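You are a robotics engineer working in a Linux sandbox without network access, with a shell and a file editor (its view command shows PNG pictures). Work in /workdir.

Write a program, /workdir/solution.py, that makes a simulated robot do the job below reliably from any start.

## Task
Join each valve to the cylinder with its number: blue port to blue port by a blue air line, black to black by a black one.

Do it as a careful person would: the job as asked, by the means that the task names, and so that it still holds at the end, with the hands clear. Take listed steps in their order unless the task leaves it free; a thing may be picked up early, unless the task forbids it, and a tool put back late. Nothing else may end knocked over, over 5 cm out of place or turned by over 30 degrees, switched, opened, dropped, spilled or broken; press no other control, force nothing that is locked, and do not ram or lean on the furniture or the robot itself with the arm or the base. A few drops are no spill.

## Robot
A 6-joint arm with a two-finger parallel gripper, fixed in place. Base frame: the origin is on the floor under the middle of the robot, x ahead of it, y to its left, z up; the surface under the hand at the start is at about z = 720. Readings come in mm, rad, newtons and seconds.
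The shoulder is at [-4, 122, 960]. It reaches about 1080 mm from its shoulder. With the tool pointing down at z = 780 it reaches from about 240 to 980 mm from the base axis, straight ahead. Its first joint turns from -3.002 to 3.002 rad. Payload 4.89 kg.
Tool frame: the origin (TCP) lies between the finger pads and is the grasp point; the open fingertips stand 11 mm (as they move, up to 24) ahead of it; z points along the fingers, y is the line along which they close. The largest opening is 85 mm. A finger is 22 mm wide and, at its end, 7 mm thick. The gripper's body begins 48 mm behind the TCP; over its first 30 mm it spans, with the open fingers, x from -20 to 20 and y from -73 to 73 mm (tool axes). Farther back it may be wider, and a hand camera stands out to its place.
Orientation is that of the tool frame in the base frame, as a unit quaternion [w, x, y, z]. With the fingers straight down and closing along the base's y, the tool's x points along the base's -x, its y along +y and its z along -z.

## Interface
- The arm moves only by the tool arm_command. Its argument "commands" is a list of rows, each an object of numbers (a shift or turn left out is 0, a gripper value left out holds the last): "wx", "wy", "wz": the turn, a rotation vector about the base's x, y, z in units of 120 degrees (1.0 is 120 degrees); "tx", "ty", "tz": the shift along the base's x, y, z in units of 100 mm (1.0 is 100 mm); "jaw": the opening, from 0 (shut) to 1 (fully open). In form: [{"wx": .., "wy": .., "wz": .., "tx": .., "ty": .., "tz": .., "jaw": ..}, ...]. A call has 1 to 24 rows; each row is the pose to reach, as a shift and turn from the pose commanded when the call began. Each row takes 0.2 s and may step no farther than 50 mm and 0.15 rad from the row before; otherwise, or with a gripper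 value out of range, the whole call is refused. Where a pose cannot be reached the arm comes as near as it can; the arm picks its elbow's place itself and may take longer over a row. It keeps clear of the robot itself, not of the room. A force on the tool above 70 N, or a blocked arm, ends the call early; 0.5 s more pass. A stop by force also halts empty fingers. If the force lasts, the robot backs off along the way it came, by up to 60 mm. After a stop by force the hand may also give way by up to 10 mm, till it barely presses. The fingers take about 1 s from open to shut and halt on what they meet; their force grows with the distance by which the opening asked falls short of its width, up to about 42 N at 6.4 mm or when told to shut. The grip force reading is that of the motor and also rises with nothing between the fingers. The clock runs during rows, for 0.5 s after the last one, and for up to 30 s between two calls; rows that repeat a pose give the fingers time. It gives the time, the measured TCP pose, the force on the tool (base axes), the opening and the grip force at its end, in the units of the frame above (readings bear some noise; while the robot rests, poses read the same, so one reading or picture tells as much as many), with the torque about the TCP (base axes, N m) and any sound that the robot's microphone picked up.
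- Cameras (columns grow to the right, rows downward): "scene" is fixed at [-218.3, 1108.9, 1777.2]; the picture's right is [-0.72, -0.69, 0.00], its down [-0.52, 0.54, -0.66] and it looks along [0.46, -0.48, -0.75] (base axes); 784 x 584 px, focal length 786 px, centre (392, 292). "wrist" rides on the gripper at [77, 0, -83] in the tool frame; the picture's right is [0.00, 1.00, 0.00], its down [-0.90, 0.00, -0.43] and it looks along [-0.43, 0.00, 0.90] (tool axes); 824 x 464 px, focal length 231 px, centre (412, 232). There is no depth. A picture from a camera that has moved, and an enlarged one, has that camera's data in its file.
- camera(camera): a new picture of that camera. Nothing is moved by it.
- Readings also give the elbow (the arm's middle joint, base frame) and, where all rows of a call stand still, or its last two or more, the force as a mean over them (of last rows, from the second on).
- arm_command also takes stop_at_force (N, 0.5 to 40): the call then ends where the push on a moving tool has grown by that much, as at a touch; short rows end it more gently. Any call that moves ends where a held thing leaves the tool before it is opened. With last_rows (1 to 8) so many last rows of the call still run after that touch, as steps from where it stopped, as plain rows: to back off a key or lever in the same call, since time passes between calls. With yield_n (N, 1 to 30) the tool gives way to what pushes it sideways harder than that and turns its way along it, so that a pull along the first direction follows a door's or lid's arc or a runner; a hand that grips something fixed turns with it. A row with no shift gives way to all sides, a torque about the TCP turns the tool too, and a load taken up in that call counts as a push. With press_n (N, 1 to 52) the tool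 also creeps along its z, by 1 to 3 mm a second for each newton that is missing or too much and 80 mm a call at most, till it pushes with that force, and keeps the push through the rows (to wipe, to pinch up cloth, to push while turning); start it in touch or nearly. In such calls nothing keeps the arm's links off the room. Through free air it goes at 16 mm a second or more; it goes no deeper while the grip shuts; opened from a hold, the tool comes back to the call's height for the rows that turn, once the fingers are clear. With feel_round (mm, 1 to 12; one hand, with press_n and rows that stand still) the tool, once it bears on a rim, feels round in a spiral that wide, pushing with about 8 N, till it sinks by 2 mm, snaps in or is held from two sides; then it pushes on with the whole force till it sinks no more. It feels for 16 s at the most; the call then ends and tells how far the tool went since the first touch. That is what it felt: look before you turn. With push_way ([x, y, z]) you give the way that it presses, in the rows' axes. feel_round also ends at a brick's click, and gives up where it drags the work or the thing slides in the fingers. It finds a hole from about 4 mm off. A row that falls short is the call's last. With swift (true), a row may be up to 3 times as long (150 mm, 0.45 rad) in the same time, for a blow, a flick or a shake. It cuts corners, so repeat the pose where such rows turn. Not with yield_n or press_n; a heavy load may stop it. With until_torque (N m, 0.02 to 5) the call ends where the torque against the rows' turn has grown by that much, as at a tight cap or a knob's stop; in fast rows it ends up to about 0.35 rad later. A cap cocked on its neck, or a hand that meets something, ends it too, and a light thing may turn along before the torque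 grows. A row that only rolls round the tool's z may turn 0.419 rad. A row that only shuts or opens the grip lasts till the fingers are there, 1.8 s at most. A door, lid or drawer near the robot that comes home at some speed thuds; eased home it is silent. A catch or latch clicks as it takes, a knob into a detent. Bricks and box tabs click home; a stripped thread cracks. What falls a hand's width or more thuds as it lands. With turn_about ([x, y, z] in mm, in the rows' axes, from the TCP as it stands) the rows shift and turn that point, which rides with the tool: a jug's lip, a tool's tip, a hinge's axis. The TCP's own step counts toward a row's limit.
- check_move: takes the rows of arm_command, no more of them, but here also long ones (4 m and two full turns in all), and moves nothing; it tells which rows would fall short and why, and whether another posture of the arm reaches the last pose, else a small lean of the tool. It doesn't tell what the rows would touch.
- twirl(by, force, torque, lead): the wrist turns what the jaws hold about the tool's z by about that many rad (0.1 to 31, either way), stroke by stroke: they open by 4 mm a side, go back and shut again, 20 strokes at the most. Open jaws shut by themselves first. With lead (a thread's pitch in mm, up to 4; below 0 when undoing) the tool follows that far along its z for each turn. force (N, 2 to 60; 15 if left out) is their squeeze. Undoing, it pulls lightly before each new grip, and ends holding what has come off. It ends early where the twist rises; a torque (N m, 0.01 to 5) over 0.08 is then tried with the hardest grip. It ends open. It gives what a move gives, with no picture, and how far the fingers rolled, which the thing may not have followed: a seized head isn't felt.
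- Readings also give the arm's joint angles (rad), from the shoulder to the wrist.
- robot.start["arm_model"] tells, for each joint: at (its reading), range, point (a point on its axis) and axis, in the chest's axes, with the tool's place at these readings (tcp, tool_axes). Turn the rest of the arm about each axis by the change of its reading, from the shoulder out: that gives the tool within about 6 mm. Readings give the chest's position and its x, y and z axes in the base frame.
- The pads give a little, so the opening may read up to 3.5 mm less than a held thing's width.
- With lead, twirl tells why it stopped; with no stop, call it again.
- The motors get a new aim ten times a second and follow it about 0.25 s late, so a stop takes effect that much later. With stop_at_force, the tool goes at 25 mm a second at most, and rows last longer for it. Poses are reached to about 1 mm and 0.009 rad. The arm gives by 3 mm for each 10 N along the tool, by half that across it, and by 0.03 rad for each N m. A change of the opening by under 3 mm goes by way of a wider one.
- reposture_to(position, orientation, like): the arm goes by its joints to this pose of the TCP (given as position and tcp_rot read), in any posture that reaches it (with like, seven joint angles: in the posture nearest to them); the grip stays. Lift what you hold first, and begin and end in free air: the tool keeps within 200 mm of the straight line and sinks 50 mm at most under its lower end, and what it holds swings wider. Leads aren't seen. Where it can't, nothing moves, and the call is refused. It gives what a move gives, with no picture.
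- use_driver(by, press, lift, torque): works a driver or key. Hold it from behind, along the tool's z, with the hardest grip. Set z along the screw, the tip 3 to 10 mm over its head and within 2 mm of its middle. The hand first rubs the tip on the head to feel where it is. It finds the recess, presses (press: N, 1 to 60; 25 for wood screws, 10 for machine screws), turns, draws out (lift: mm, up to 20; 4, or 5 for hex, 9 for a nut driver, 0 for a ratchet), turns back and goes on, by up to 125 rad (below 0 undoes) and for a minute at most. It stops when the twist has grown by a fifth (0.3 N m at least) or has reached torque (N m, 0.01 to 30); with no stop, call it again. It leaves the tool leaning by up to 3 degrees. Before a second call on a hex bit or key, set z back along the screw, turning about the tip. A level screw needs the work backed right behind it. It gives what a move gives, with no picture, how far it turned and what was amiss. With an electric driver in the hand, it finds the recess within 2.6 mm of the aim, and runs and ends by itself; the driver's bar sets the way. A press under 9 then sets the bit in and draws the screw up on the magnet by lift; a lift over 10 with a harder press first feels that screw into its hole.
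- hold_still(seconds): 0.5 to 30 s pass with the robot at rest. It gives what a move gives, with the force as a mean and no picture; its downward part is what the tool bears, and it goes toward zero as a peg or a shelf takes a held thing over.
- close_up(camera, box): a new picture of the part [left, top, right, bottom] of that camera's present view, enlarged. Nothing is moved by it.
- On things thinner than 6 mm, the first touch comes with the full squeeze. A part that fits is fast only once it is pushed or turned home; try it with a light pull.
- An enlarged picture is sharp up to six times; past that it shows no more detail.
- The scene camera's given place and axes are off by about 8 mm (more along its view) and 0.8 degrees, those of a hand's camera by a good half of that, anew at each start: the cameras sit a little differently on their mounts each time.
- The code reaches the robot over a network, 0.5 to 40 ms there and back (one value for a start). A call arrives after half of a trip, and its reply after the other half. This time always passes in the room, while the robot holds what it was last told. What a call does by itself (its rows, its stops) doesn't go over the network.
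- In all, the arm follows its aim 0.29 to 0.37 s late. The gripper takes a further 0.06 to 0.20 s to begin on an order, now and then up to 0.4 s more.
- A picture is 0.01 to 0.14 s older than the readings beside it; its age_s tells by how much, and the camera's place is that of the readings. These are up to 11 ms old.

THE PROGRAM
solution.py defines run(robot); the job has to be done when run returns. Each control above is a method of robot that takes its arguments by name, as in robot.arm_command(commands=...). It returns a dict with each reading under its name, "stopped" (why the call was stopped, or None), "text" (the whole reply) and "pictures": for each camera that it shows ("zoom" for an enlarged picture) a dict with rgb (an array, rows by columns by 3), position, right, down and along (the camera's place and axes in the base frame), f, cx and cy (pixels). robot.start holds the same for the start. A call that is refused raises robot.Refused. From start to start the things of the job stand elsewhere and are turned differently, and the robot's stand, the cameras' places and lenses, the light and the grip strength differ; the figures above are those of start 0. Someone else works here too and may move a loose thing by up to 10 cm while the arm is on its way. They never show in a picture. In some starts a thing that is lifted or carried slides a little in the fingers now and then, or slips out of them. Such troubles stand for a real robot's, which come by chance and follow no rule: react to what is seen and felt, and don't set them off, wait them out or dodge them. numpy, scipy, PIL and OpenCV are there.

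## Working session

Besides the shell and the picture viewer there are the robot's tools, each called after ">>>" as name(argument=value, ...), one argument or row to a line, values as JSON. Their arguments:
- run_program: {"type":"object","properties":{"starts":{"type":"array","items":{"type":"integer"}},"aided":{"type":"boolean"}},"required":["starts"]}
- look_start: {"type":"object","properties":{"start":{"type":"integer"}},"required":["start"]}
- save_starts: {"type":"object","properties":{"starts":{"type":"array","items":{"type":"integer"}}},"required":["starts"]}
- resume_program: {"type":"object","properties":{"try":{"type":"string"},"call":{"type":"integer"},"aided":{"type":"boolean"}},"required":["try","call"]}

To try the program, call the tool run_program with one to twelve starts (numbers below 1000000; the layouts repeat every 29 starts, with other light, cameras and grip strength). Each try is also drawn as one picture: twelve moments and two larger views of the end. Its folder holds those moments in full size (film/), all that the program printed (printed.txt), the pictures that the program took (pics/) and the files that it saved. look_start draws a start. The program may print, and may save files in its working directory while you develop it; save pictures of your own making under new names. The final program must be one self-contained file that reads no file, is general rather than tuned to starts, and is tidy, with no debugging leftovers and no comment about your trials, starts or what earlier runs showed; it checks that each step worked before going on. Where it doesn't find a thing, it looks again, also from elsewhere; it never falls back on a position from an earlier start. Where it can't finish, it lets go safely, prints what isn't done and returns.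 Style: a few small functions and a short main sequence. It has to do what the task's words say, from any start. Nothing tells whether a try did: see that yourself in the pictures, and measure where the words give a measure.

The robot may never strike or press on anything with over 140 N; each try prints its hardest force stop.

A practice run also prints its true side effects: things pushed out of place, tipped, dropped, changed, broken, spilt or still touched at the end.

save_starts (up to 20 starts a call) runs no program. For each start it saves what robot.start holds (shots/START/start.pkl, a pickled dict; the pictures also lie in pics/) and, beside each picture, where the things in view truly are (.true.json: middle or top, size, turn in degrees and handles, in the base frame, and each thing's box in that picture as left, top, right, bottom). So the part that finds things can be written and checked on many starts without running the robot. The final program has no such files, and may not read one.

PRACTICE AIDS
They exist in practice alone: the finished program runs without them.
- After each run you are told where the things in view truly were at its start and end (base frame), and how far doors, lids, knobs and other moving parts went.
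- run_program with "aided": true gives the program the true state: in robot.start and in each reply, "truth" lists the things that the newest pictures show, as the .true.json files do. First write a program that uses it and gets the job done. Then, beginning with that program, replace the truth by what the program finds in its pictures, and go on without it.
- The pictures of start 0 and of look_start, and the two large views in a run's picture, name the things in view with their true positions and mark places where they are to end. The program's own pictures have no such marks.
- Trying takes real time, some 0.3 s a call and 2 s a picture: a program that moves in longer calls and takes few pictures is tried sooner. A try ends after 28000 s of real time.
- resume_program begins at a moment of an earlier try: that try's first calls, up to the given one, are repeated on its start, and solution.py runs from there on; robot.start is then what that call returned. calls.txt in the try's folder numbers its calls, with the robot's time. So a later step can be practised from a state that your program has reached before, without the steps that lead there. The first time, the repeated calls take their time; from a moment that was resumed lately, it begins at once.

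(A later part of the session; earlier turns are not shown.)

View /workdir/dev/m0.png

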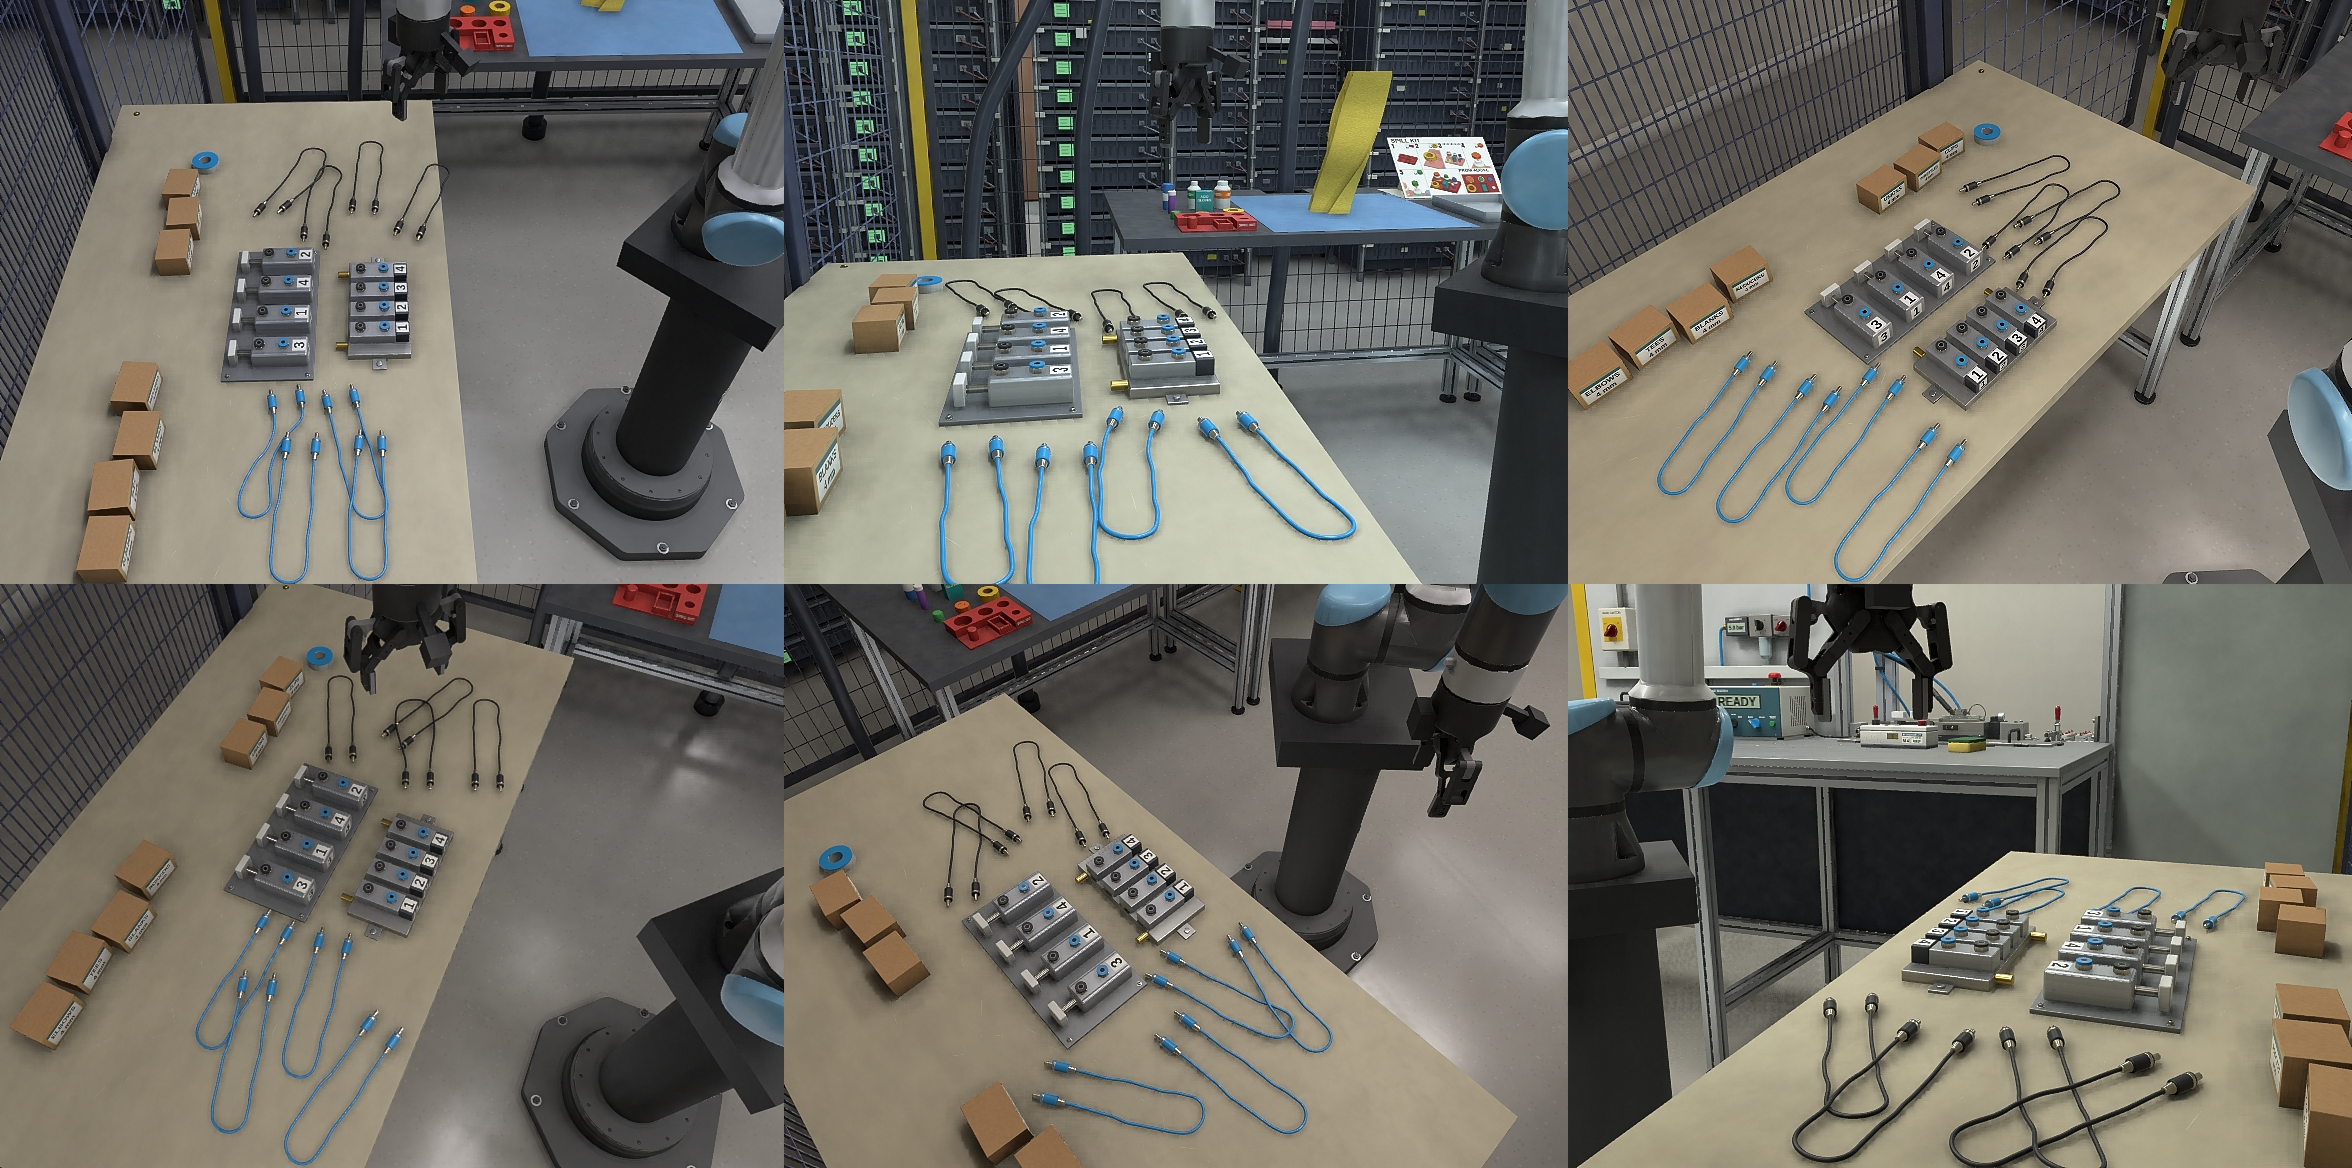

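View /workdir/dev/m6.png

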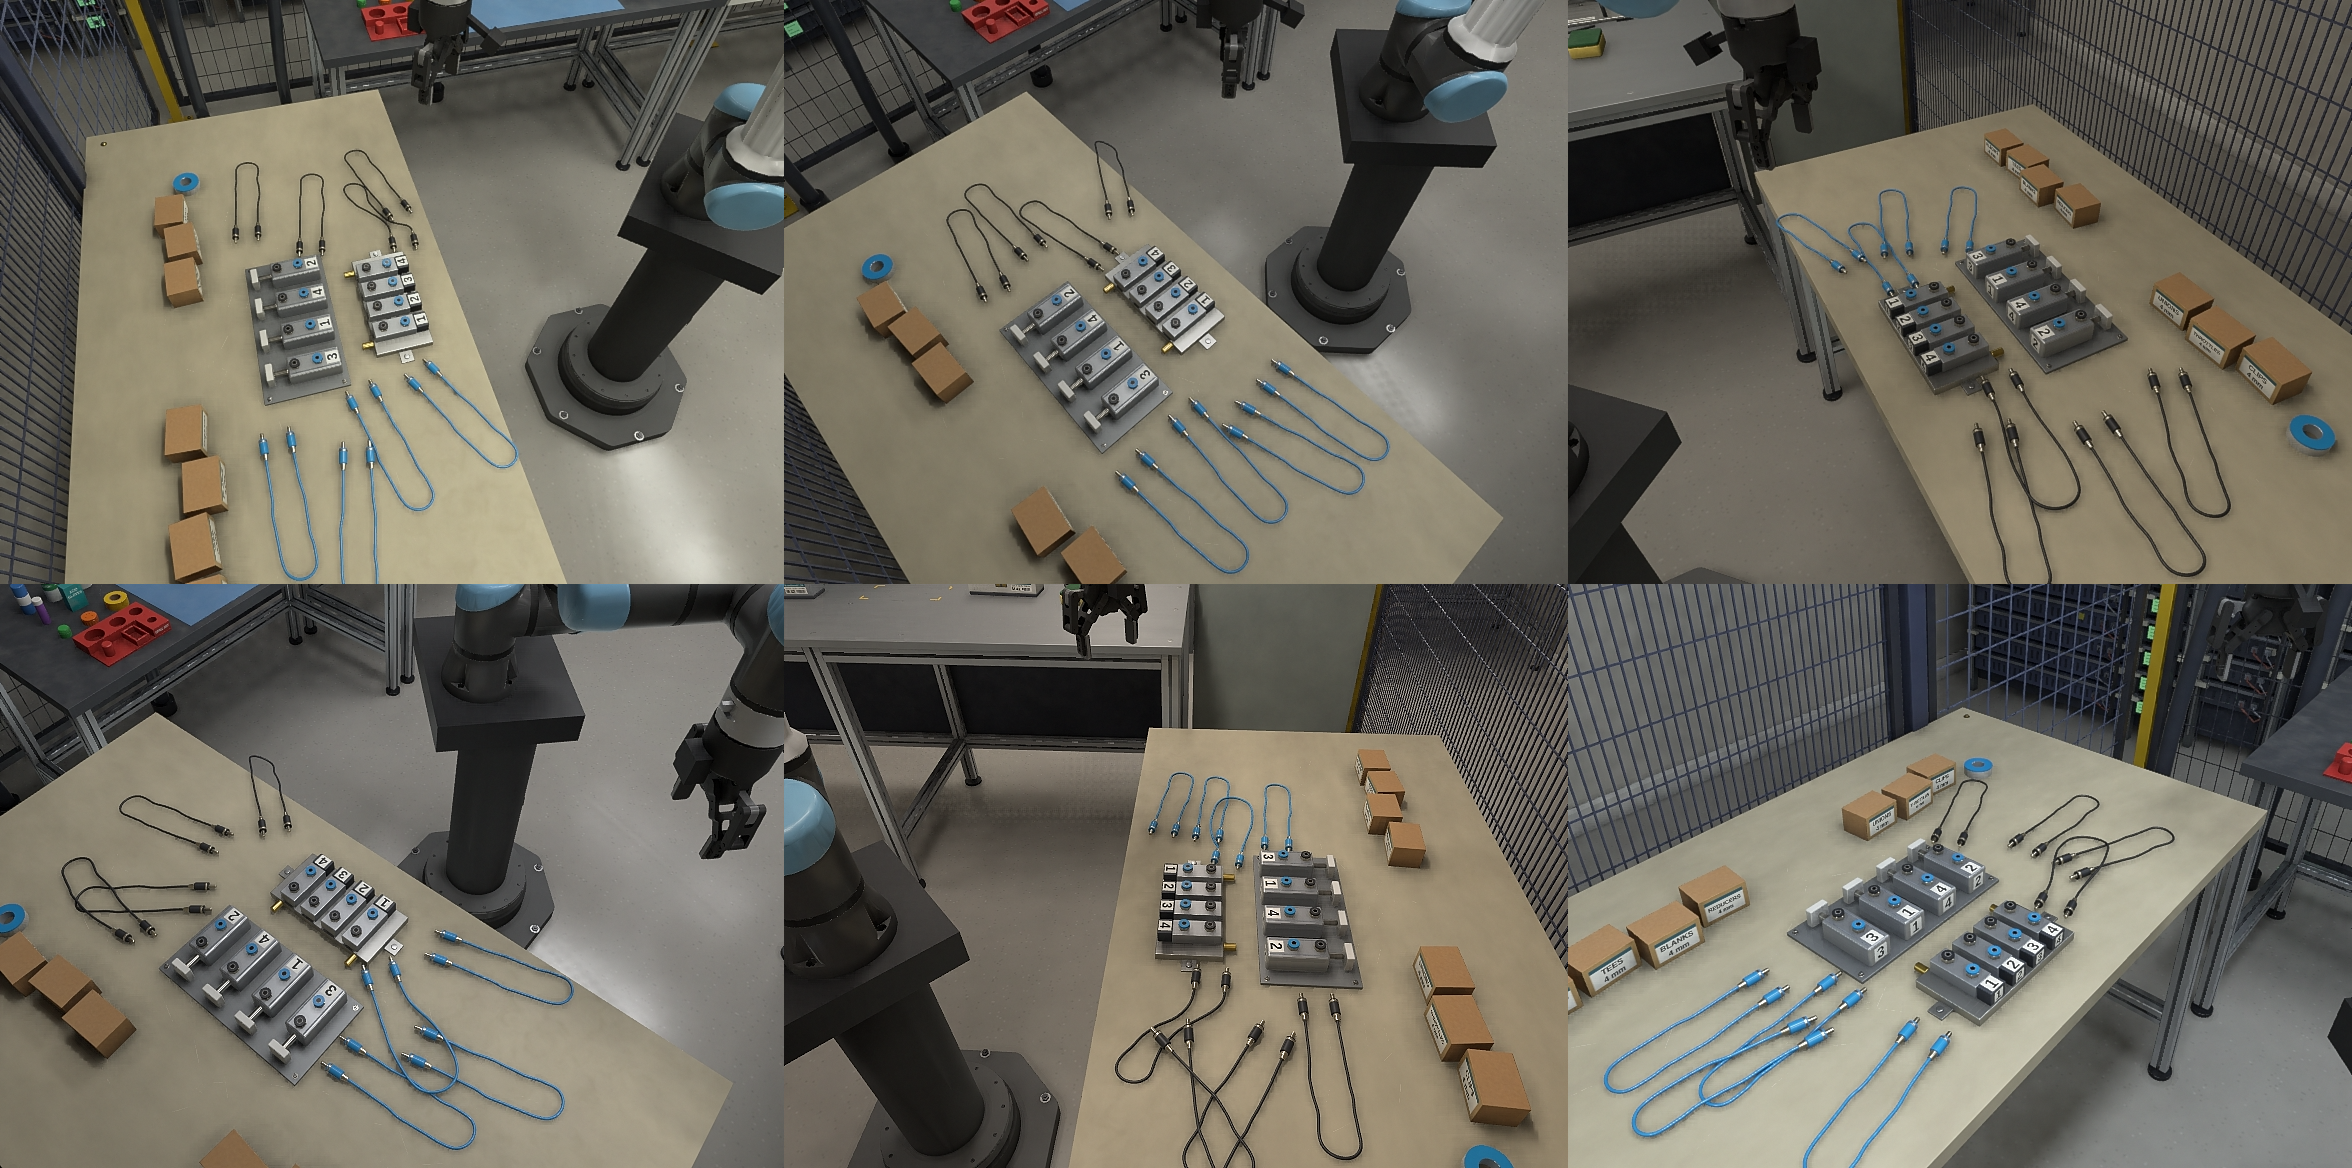

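View /workdir/dev/m12.png

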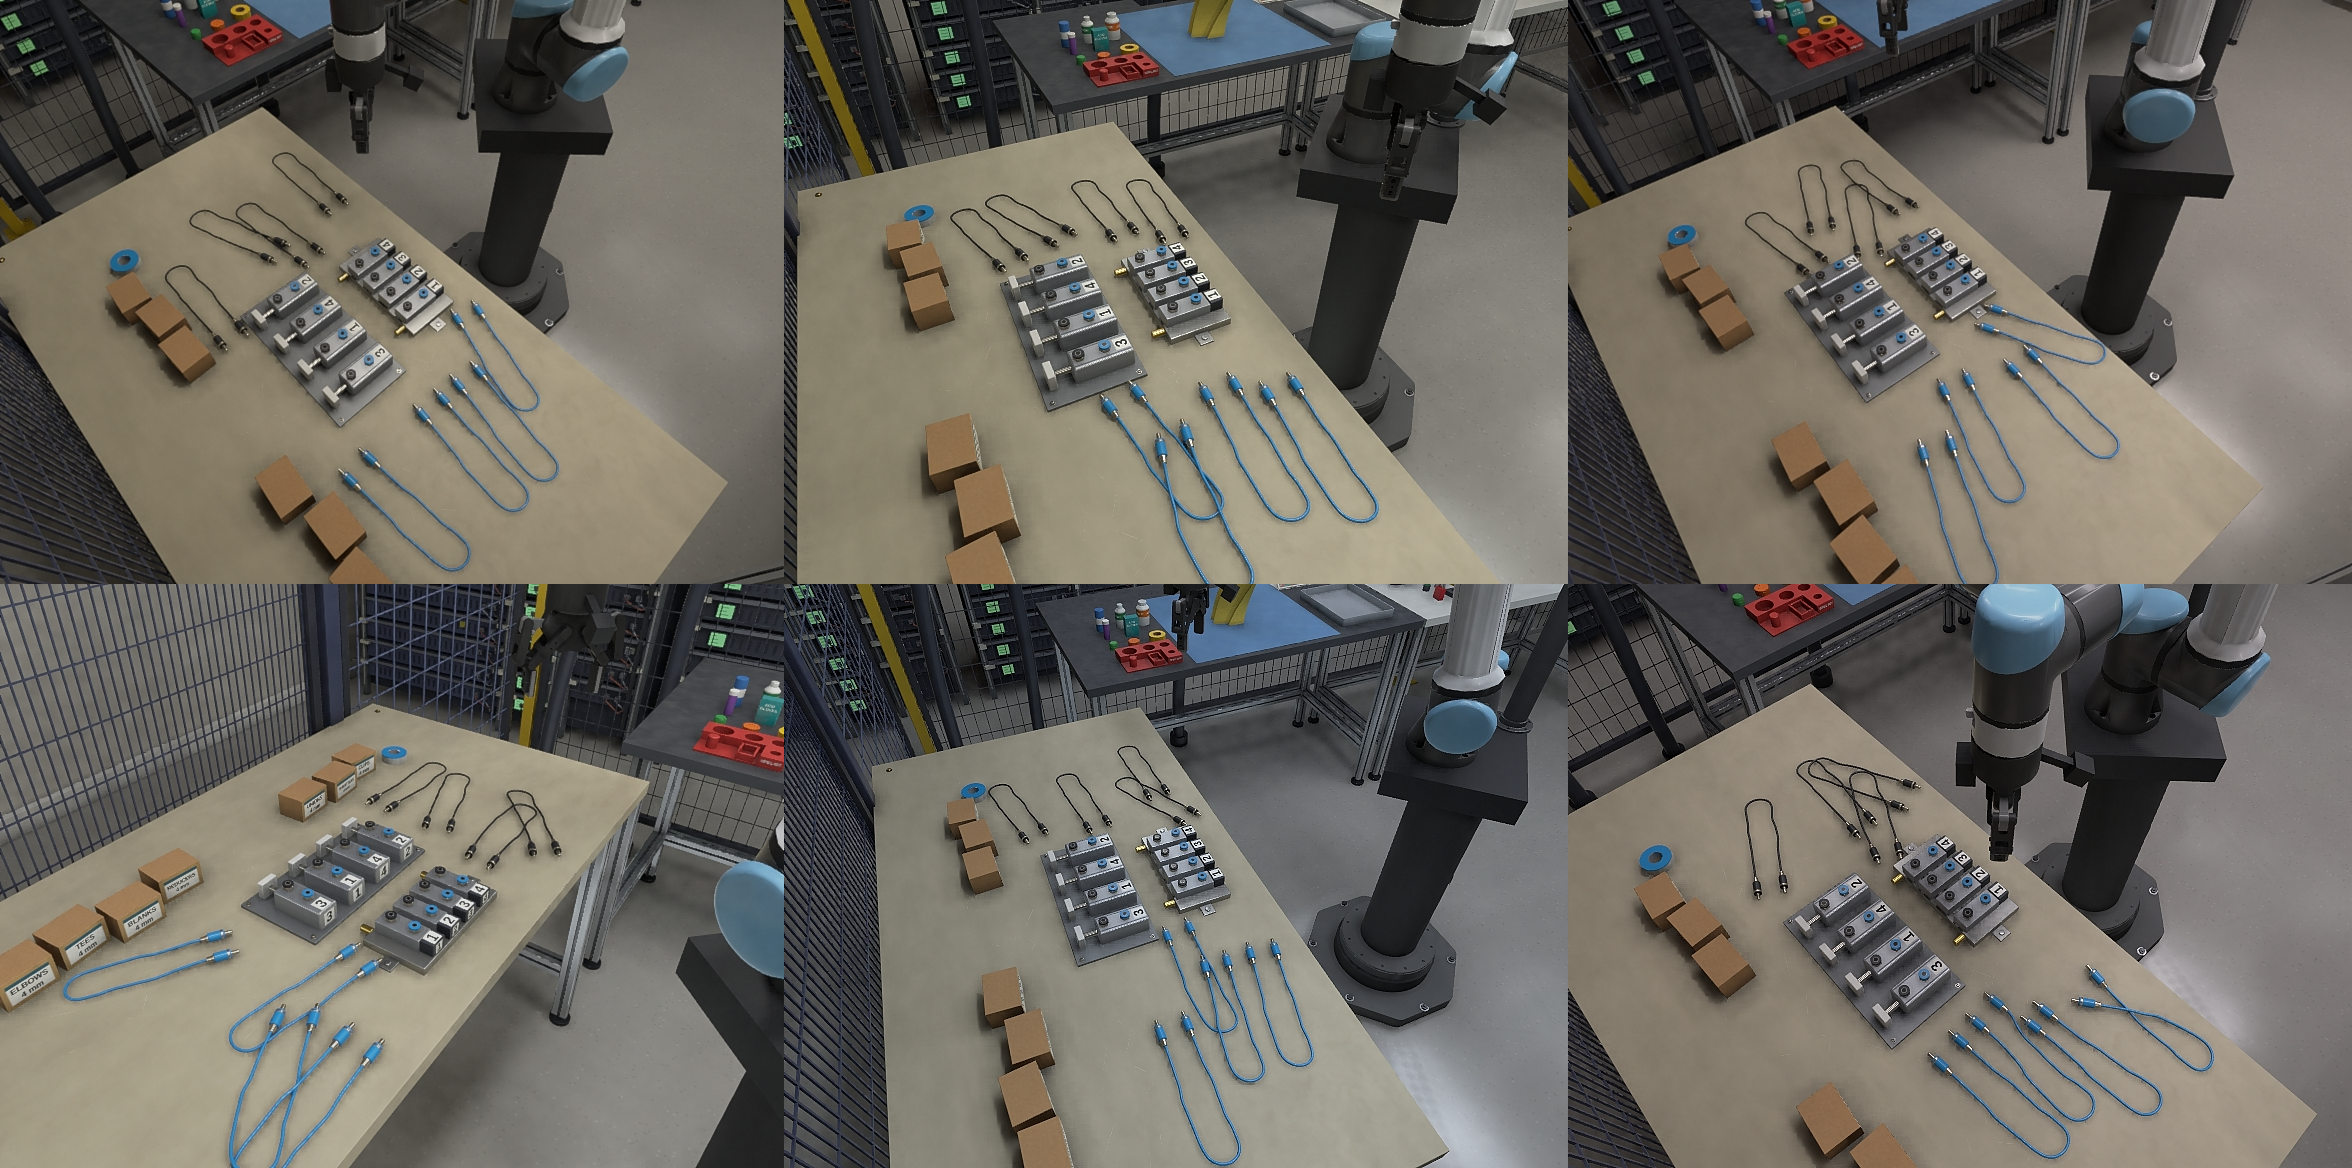

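View /workdir/dev/m18.png

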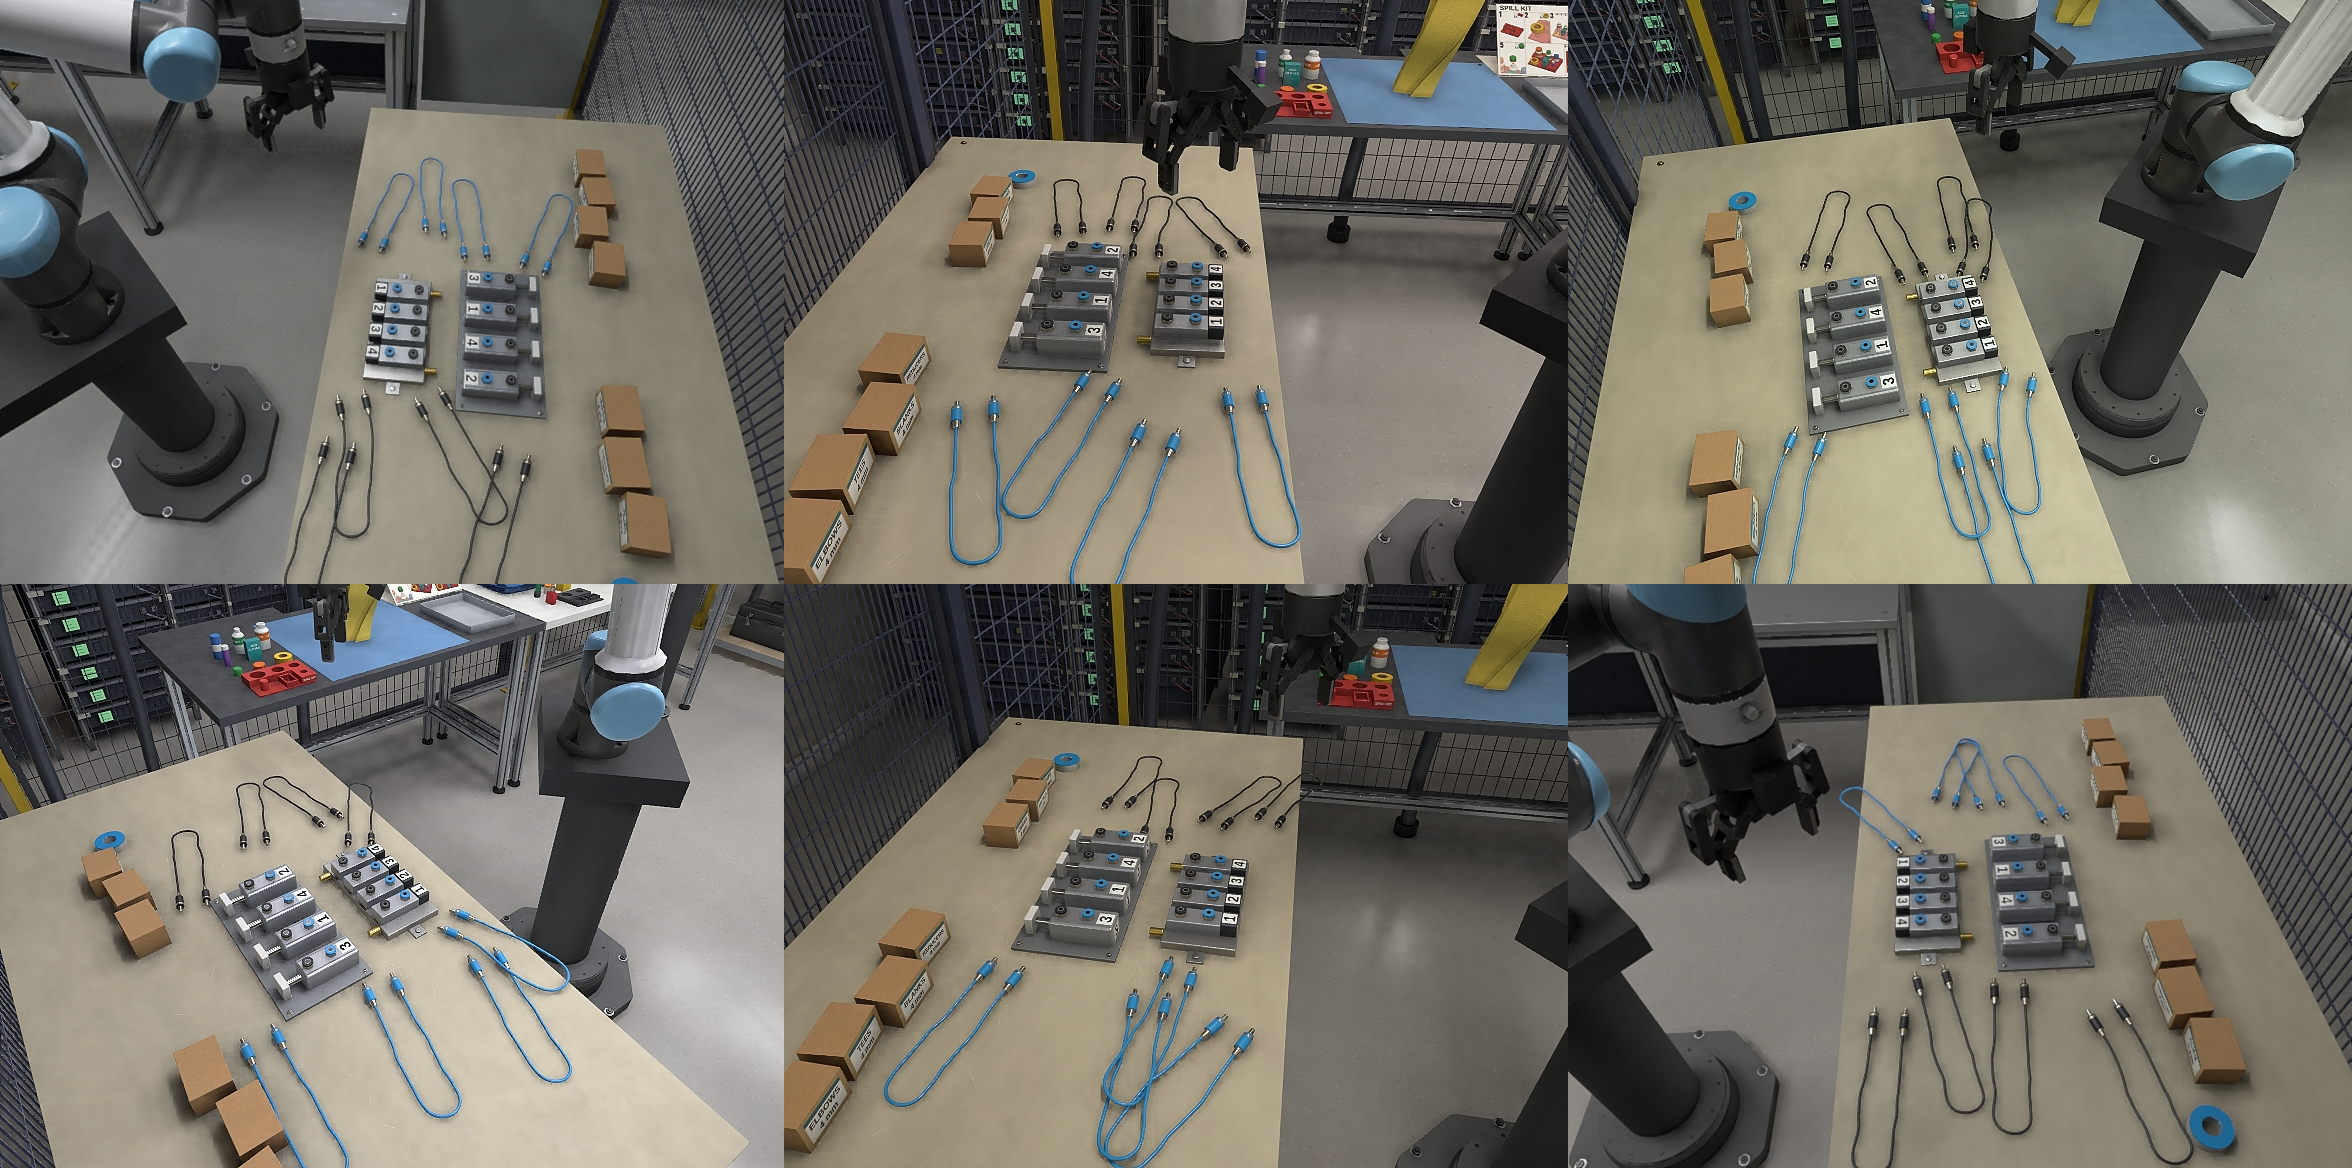

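```bash
cd /workdir; python3 -c "
import json,collections
for s in range(29):
    t=json.load(open(f'shots/{s}/pics/000_scene.true.json'))['things']
    print(s,dict(collections.Counter(x['name'] for x in t)))
t=json.load(open(f'shots/5/pics/000_scene.true.json'))['things']
for x in t:
    if x['name'] not in('air line','hose coupling'): print(x)
"
```

```text
0 {'air line': 6, 'hose coupling': 10}
1 {'air line': 6, 'hose coupling': 10}
2 {'air line': 6, 'hose coupling': 10}
3 {'air line': 6, 'hose coupling': 10}
4 {'air line': 6, 'hose coupling': 10}
5 {'air line': 6, 'hose coupling': 10}
6 {'air line': 6, 'hose coupling': 10}
7 {'air line': 6, 'hose coupling': 10}
8 {'air line': 6, 'hose coupling': 10}
9 {'air line': 6, 'hose coupling': 10}
10 {'air line': 6, 'hose coupling': 10}
11 {'air line': 6, 'hose coupling': 10}
12 {'air line': 6, 'hose coupling': 10}
13 {'air line': 6, 'hose coupling': 10}
14 {'air line': 6, 'hose coupling': 10}
15 {'air line': 6, 'hose coupling': 10}
16 {'air line': 6, 'hose coupling': 10}
17 {'air line': 6, 'hose coupling': 10}
18 {'air line': 6, 'hose coupling': 10}
19 {'air line': 6, 'hose coupling': 10}
20 {'air line': 6, 'hose coupling': 10}
21 {'air line': 6, 'hose coupling': 10}
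22 {'air line': 6, 'hose coupling': 10}
23 {'air line': 6, 'hose coupling': 10}
24 {'air line': 6, 'hose coupling': 10}
25 {'air line': 6, 'hose coupling': 10}
26 {'air line': 6, 'hose coupling': 10}
27 {'air line': 6, 'hose coupling': 10}
28 {'air line': 6, 'hose coupling': 10}
```

```bash
cd /workdir; cat > dev/lib0.py <<'EOF'
import numpy as np, pickle, time
from scipy.spatial.transform import Rotation as Rot
def R_of(r):
    w,x,y,z=r['tcp_rot']; return Rot.from_quat([x,y,z,w]).as_matrix()
def down(yaw, tilt=0.0):
    # tool x points along -(cos yaw, sin yaw)
    R=np.array([[-1,0,0],[0,1,0],[0,0,-1.]])
    return Rot.from_euler('z',yaw).as_matrix()@R@Rot.from_euler('y',tilt).as_matrix()
class Arm:
    def __init__(s,robot):
        s.r=robot; s.last=robot.start; s.p=np.array(s.last['position'],float); s.R=R_of(s.last); s.jaw=None; s.n=0; s.log=[]
    def sync(s):
        s.p=np.array(s.last['position'],float); s.R=R_of(s.last)
    def move(s,p=None,R=None,jaw=None,step=45,astep=0.14,hold=0,**kw):
        p=s.p if p is None else np.array(p,float); R=s.R if R is None else R
        d=p-s.p; w=Rot.from_matrix(R@s.R.T).as_rotvec()
        n=int(max(1,np.ceil(np.linalg.norm(d)/step),np.ceil(np.linalg.norm(w)/astep)))
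        k=int(np.ceil((n+hold)/24)); m=int(np.ceil(n/k))
        for c in range(k):
            rows=[]
            for i in list(range(1,m+1))+([m]*hold if c==k-1 else []):
                f=i/m/k; row=dict(zip(('tx','ty','tz'),(d*f/100).tolist())); row.update(zip(('wx','wy','wz'),(w*f/np.radians(120)).tolist()))
                if jaw is not None: row['jaw']=jaw/85
                rows.append(row)
            s.last=s.r.arm_command(commands=rows[:24],**kw)
            if s.last['stopped']:
                print('STOP',s.last['text']); s.sync(); return s.last
        s.p=p; s.R=R
        return s.last
    def save(s,name,pic):
        pickle.dump((pic,{k:v for k,v in s.last.items() if k!='pictures'}),open(name+'.pkl','wb'))
    def snap(s,name,cam='wrist',box=None):
        if box is None: r=s.r.camera(camera=cam); pic=r['pictures'][cam]
        else: r=s.r.close_up(camera=cam,box=[int(b) for b in box]); pic=r['pictures']['zoom']
        s.save(name,pic); return pic
def proj(pic,P):
    d=np.asarray(P,float)-pic['position']; z=d@pic['along']
    return np.stack([pic['cx']+pic['f']*(d@pic['right'])/z,pic['cy']+pic['f']*(d@pic['down'])/z],-1)
def ray(pic,uv):
    uv=np.asarray(uv,float)
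    return ((uv[...,0:1]-pic['cx'])*pic['right']+(uv[...,1:2]-pic['cy'])*pic['down'])/pic['f']+pic['along']
def onplane(pic,uv,z):
    r=ray(pic,uv); return pic['position']+r*((z-pic['position'][2])/r[...,2:3])
def boxat(pic,P,w):
    u=proj(pic,P); h=w*pic['rgb'].shape[0]/pic['rgb'].shape[1]
    return [u[0]-w/2,u[1]-h/2,u[0]+w/2,u[1]+h/2]
EOF
cat dev/lib0.py > solution.py; cat >> solution.py <<'EOF'
def run(robot):
    a=Arm(robot)
    sc=robot.start['pictures']['scene']
    a.snap('hand','scene',[350,0,510,130])
    a.snap('blocks','scene',[210,230,430,395])
    yaw=np.radians(42)
    r=a.move([470,520,900],down(yaw),hold=1)
    print(r['text'], r.keys(), r['pictures'].keys())
    w=a.snap('w1')
    z=a.snap('w1z','wrist',[262,100,562,300]); print({k:(v.shape if k=='rgb' else v) for k,v in z.items()})
    a.snap('s1','scene')
    r=a.move([420,470,830],down(yaw),hold=1)
    w=a.snap('w2')
    a.snap('w2z','wrist',[312,100,512,300])
    r=a.move([320,670,790],down(np.radians(150)),hold=1)
    print(r['text'])
    w=a.snap('w3')
    a.snap('w3z','wrist',boxat(w,[309,650,727],140))
    a.snap('s3','scene')
    r=a.move(jaw=0,hold=1)
    print(r['text'])
    w=a.snap('w4')
    r=a.move(jaw=30,hold=1)
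    print(r['text'])
    w=a.snap('w5')
    a.snap('s5','scene',boxat(sc,[320,670,860],220))
    a.move([320,670,900])
EOF
```

```text
(no output)
```

>>> run_program(
  starts=[0],
)

```text
start 0: the program ran to its end; ended at 13 s after 19 calls; force stops 0; side effects: none; picture: runs/003_start0/film.png
truly, at the start (base frame, mm): air line middle [224.0, 856.0, 723.0]; hose coupling middle [287.0, 753.0, 727.0], turned 44.0 degrees; hose coupling middle [320.0, 783.0, 727.0], turned -143.0 degrees; air line middle [150.0, 779.0, 725.0]; hose coupling middle [218.0, 681.0, 727.0], turned 41.0 degrees; hose coupling middle [244.0, 705.0, 727.0], turned 25.0 degrees; air line middle [219.0, 729.0, 723.0]; hose coupling middle [309.0, 650.0, 727.0], turned 60.0 degrees; hose coupling middle [333.0, 687.0, 727.0], turned -122.0 degrees; air line middle [319.0, 821.0, 723.0]; hose coupling middle [371.0, 710.0, 727.0], turned 57.0 degrees; hose coupling middle [396.0, 747.0, 727.0], turned -124.0 degrees; air line middle [553.0, 205.0, 723.0]; hose coupling middle [482.0, 303.0, 727.0], turned 25.0 degrees; hose coupling middle [523.0, 322.0, 727.0], turned 25.0 degrees; air line middle [696.0, 358.0, 724.0]
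truly, at the end (base frame, mm): air line middle [224.0, 856.0, 723.0]; hose coupling middle [287.0, 753.0, 727.0], turned 44.0 degrees; hose coupling middle [320.0, 783.0, 727.0], turned -143.0 degrees; air line middle [150.0, 779.0, 725.0]; hose coupling middle [218.0, 681.0, 727.0], turned 41.0 degrees; hose coupling middle [244.0, 705.0, 727.0], turned 25.0 degrees; air line middle [219.0, 729.0, 723.0]; hose coupling middle [309.0, 650.0, 727.0], turned 60.0 degrees; hose coupling middle [333.0, 687.0, 727.0], turned -122.0 degrees; air line middle [319.0, 821.0, 723.0]; hose coupling middle [371.0, 710.0, 727.0], turned 57.0 degrees; hose coupling middle [396.0, 747.0, 727.0], turned -124.0 degrees; hose coupling middle [482.0, 303.0, 727.0], turned 25.0 degrees; hose coupling middle [523.0, 322.0, 727.0], turned 25.0 degrees; air line middle [776.0, 342.0, 724.0]; hose coupling middle [724.0, 433.0, 727.0], turned -75.0 degrees
time_s: 2.2
position: [469.7, 520.0, 899.7]
tcp_rot: [-0.002, -0.358, 0.934, -0.001]
contact_force: [0.5, -0.3, 0.5]
moment: [0.02, -0.01, 0.01]
gripper_width: 85.3
grasp_force: 0.0
joint angles: [0.7, 0.506, 0.0, 1.571, 2.073, 1.571, -0.033]
elbow: [213.3, 137.6, 1331.5]
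joints allow a turn about the tool's z of: [2.967, -2.967]
chest position: [0.0, -0.1, 960.0]
chest axes: [[1.0, 0.0, 0.0], [0.0, 1.0, 0.0], [0.0, 0.0, 1.0]] dict_keys(['stopped', 'text', 'time_s', 'position', 'tcp_rot', 'contact_force', 'moment', 'gripper_width', 'grasp_force', 'joint angles', 'elbow', "joints allow a turn about the tool's z of", 'chest position', 'chest axes', 'pictures']) dict_keys([])
{'position': array([412.5, 468.4, 982.8]), 'right': array([-0.6687,  0.7435, -0.0012]), 'down': array([0.6717, 0.6049, 0.4277]), 'along': array([ 0.3188,  0.2853, -0.9039]), 'f': 535.1, 'cx': 412.0, 'cy': 306.2, 'age_s': 0.038, 'rgb': (464, 824, 3)}
time_s: 7.4
position: [320.2, 670.3, 789.9]
tcp_rot: [0.001, 0.966, -0.258, 0.0]
contact_force: [-0.3, 0.2, 0.0]
moment: [-0.01, 0.01, 0.0]
gripper_width: 85.3
grasp_force: 0.0
joint angles: [1.014, 0.761, 0.0, 1.452, 2.213, 1.571, -1.607]
elbow: [207.2, 250.6, 1266.0]
joints allow a turn about the tool's z of: [4.538, -1.396]
chest position: [0.0, -0.1, 960.0]
chest axes: [[1.0, 0.0, 0.0], [0.0, 1.0, 0.0], [0.0, 0.0, 1.0]]
time_s: 9.6
position: [320.5, 670.2, 789.8]
tcp_rot: [0.001, 0.966, -0.258, 0.0]
contact_force: [-1.4, 1.1, 0.4]
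mean force: [0.03, -0.01, -0.07]
moment: [0.01, 0.0, 0.01]
gripper_width: 0.0
grasp_force: 33.6
joint angles: [1.012, 0.763, 0.0, 1.452, 2.213, 1.571, -1.607]
elbow: [209.7, 254.7, 1266.1]
joints allow a turn about the tool's z of: [4.538, -1.396]
chest position: [0.0, -0.1, 960.0]
chest axes: [[1.0, 0.0, 0.0], [0.0, 1.0, 0.0], [0.0, 0.0, 1.0]]
time_s: 11.2
position: [320.5, 670.2, 789.8]
tcp_rot: [0.001, 0.966, -0.258, 0.0]
contact_force: [-0.5, 1.7, -0.5]
mean force: [0.11, 0.14, 0.1]
moment: [0.02, -0.02, 0.02]
gripper_width: 30.1
grasp_force: 0.1
joint angles: [1.012, 0.763, 0.0, 1.452, 2.213, 1.571, -1.607]
elbow: [209.7, 254.7, 1266.1]
joints allow a turn about the tool's z of: [4.538, -1.396]
chest position: [0.0, -0.1, 960.0]
chest axes: [[1.0, 0.0, 0.0], [0.0, 1.0, 0.0], [0.0, 0.0, 1.0]]
```

```bash
cd /workdir; ls -R runs/003_start0; cat runs/003_start0/calls.txt
```

```text
runs/003_start0:
blocks.pkl
calls.txt
film
film.png
hand.pkl
pics
printed.txt
s1.pkl
s3.pkl
s5.pkl
solution.py
w1.pkl
w1z.pkl
w2.pkl
w2z.pkl
w3.pkl
w3z.pkl
w4.pkl
w5.pkl

runs/003_start0/film:
00_0s.png
01_0s.png
02_2s.png
03_2s.png
04_7s.png
05_7s.png
06_7s.png
07_7s.png
08_13s.png
09_13s.png
10_13s.png
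11_13s.png

runs/003_start0/pics:
000_scene.json
000_scene.png
000_wrist.json
000_wrist.png
001_zoom.json
001_zoom.png
002_zoom.json
002_zoom.png
004_wrist.json
004_wrist.png
005_zoom.json
005_zoom.png
006_scene.json
006_scene.png
008_wrist.json
008_wrist.png
009_zoom.json
009_zoom.png
012_wrist.json
012_wrist.png
013_zoom.json
013_zoom.png
014_scene.json
014_scene.png
016_wrist.json
016_wrist.png
018_wrist.json
018_wrist.png
019_zoom.json
019_zoom.png
1 0.1 s close_up
2 0.1 s close_up
3 2.2 s arm_command
4 2.2 s camera
5 2.2 s close_up
6 2.2 s camera
7 3.7 s arm_command
8 3.7 s camera
9 3.7 s close_up
10 7.4 s arm_command
11 7.4 s camera
12 7.4 s close_up
13 7.5 s camera
14 9.6 s arm_command
15 9.6 s camera
16 11.2 s arm_command
17 11.2 s camera
18 11.3 s close_up
19 12.6 s arm_command
```

```bash
cd /workdir; cat > dev/mont.py <<'EOF'
import sys, numpy as np, cv2, pickle
def load(f):
    if f.endswith('.pkl'): return pickle.load(open(f,'rb'))[0]['rgb'][...,::-1].copy()
    return cv2.imread(f)
def mont(files,out,cols=2,w=824,label=True):
    ims=[]
    for f in files:
        i=load(f) if isinstance(f,str) else f
        i=cv2.resize(i,(w,int(i.shape[0]*w/i.shape[1])),interpolation=cv2.INTER_AREA)
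        if label and isinstance(f,str): cv2.putText(i,f.split('/')[-1],(4,14),0,0.45,(0,255,255),1)
        ims.append(i)
    rows=[]
    for k in range(0,len(ims),cols):
        r=ims[k:k+cols]; h=max(i.shape[0] for i in r)
        row=np.zeros((h,w*cols,3),np.uint8)
        for j,i in enumerate(r): row[:i.shape[0],j*w:(j+1)*w]=i
        rows.append(row)
    cv2.imwrite(out,np.vstack(rows))
if __name__=='__main__':
    mont(sys.argv[3:],'/workdir/dev/v.png',int(sys.argv[1]),int(sys.argv[2]))
EOF
cd runs/003_start0; python3 ../../dev/mont.py 2 824 blocks.pkl s5.pkl w1.pkl w2z.pkl w3.pkl w3z.pkl
```

```text
(no output)
```

View /workdir/dev/v.png

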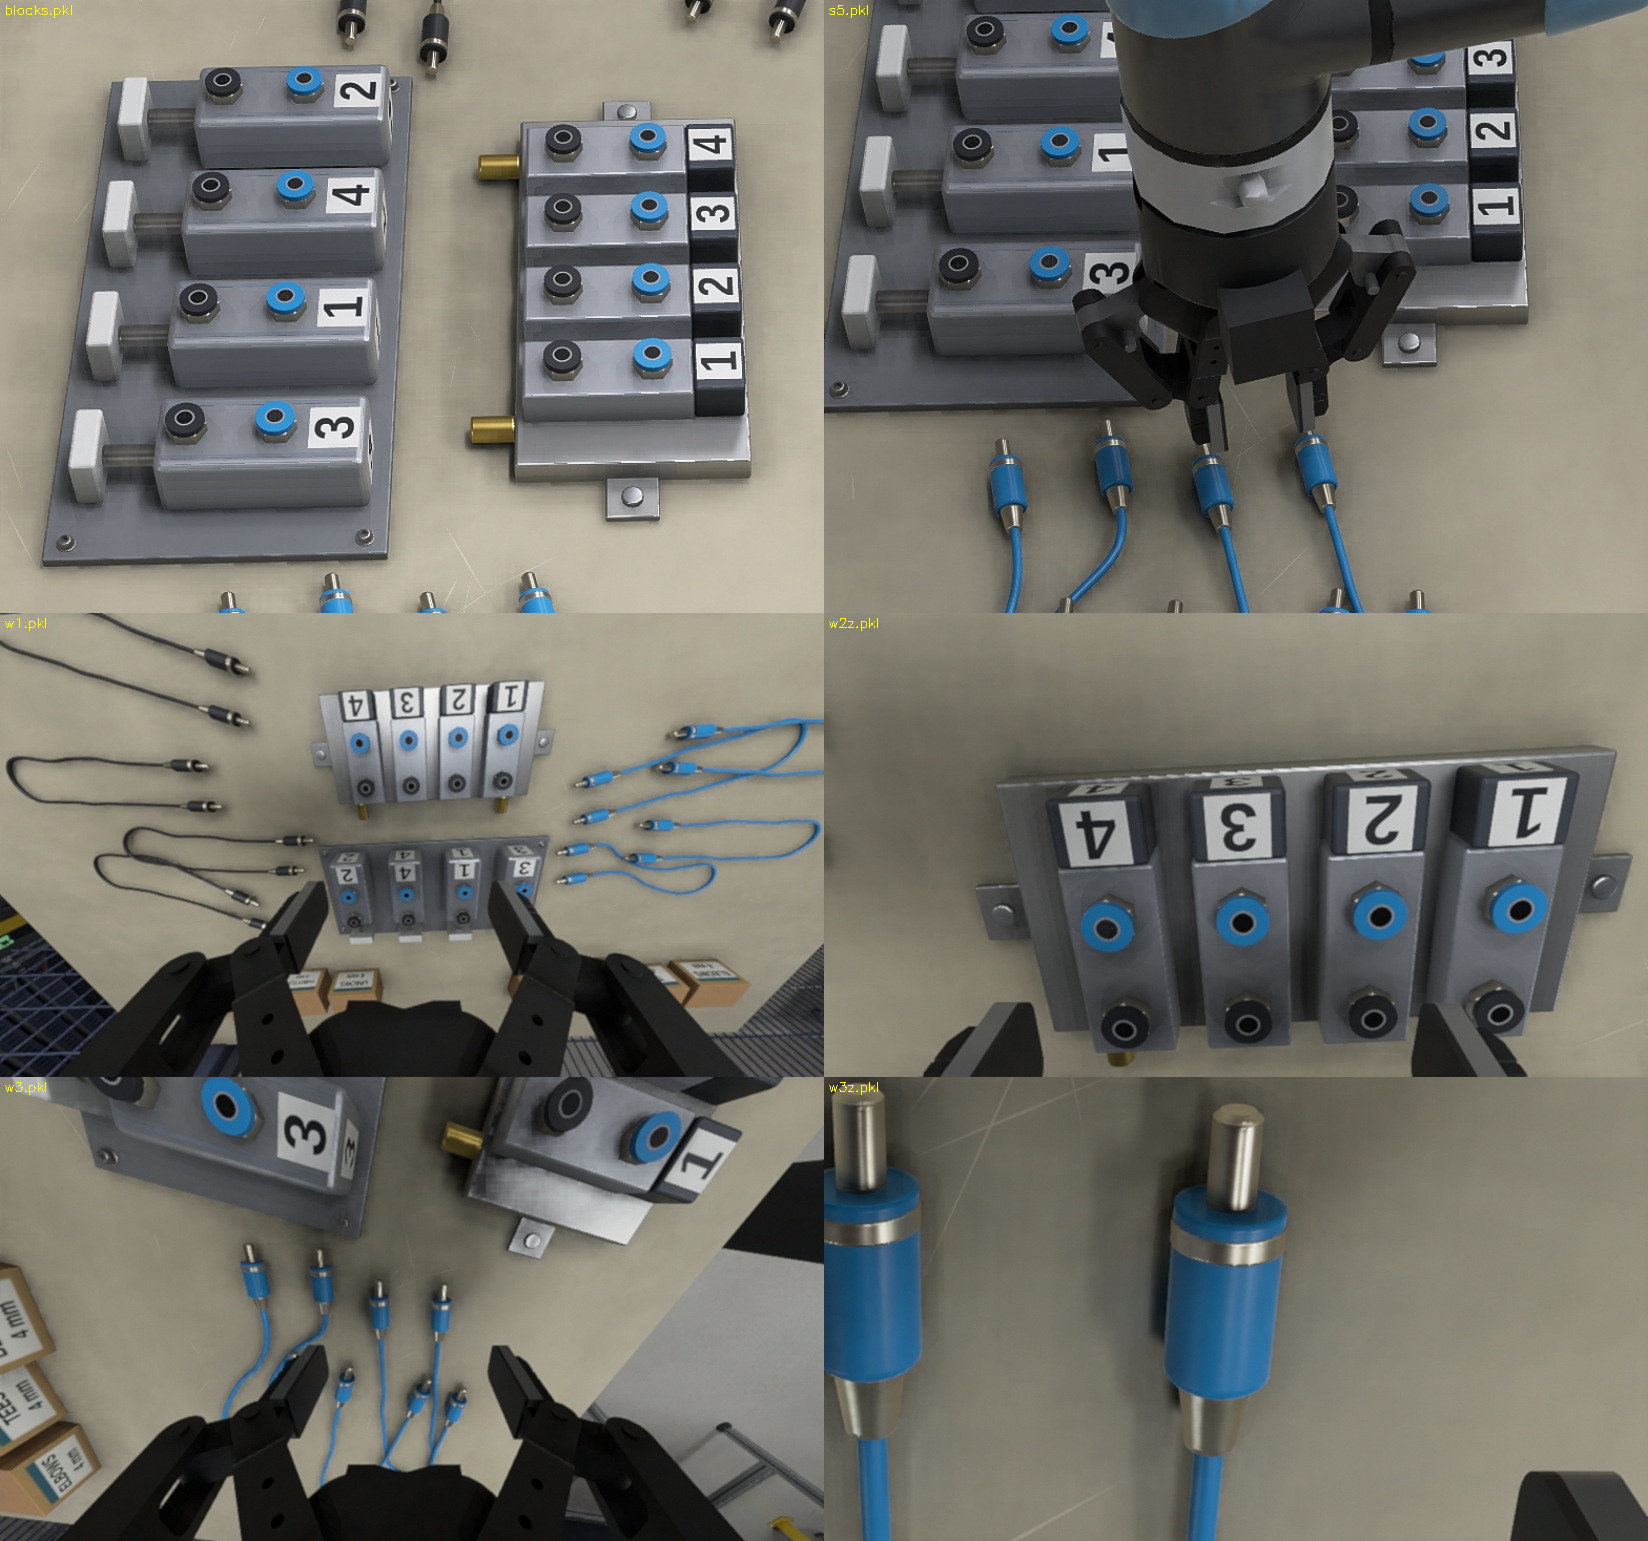

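```bash
cd /workdir; cat dev/lib0.py > solution.py; cat >> solution.py <<'EOF'
def run(robot):
    a=Arm(robot)
    sc=robot.start['pictures']['scene']
    # hand geometry
    P=np.array([250,650,950.])
    al=np.array(sc['along']); az=np.arctan2(al[1],al[0])
    for k,dy in enumerate([0,90,180]):
        R=down(az+np.radians(dy))
        r=a.move(P,R,jaw=20,hold=1); print(r['position'],r['tcp_rot'],r['joint angles'])
        a.snap(f'hand{k}','scene',boxat(sc,P+[0,0,110],400))
    C=np.array([460,510,765.])
    k=0
    for yaw,tilt,dist in [(132,0,200),(42,0,200),(-48,0,200),(42,25,220),(132,25,200),(200,25,200),(200,0,220),(132,-20,200)]:
        R=down(np.radians(yaw),np.radians(tilt))
        cam=np.array([77,0,-83.]); d=np.array([-0.2,0,0.98])
        p=C-R@(cam+d*(dist+30))
        r=a.move(p,R,jaw=85,hold=1); print(np.round(p),r['position'],r['tcp_rot'],r['joint angles'])
        w=a.snap(f'c{k}')
        a.snap(f'c{k}z','wrist',np.clip(boxat(w,C,380),0,[824,464,824,464]))
        k+=1
    a.move(a.p+[0,0,100])
EOF
```

```text
(no output)
```

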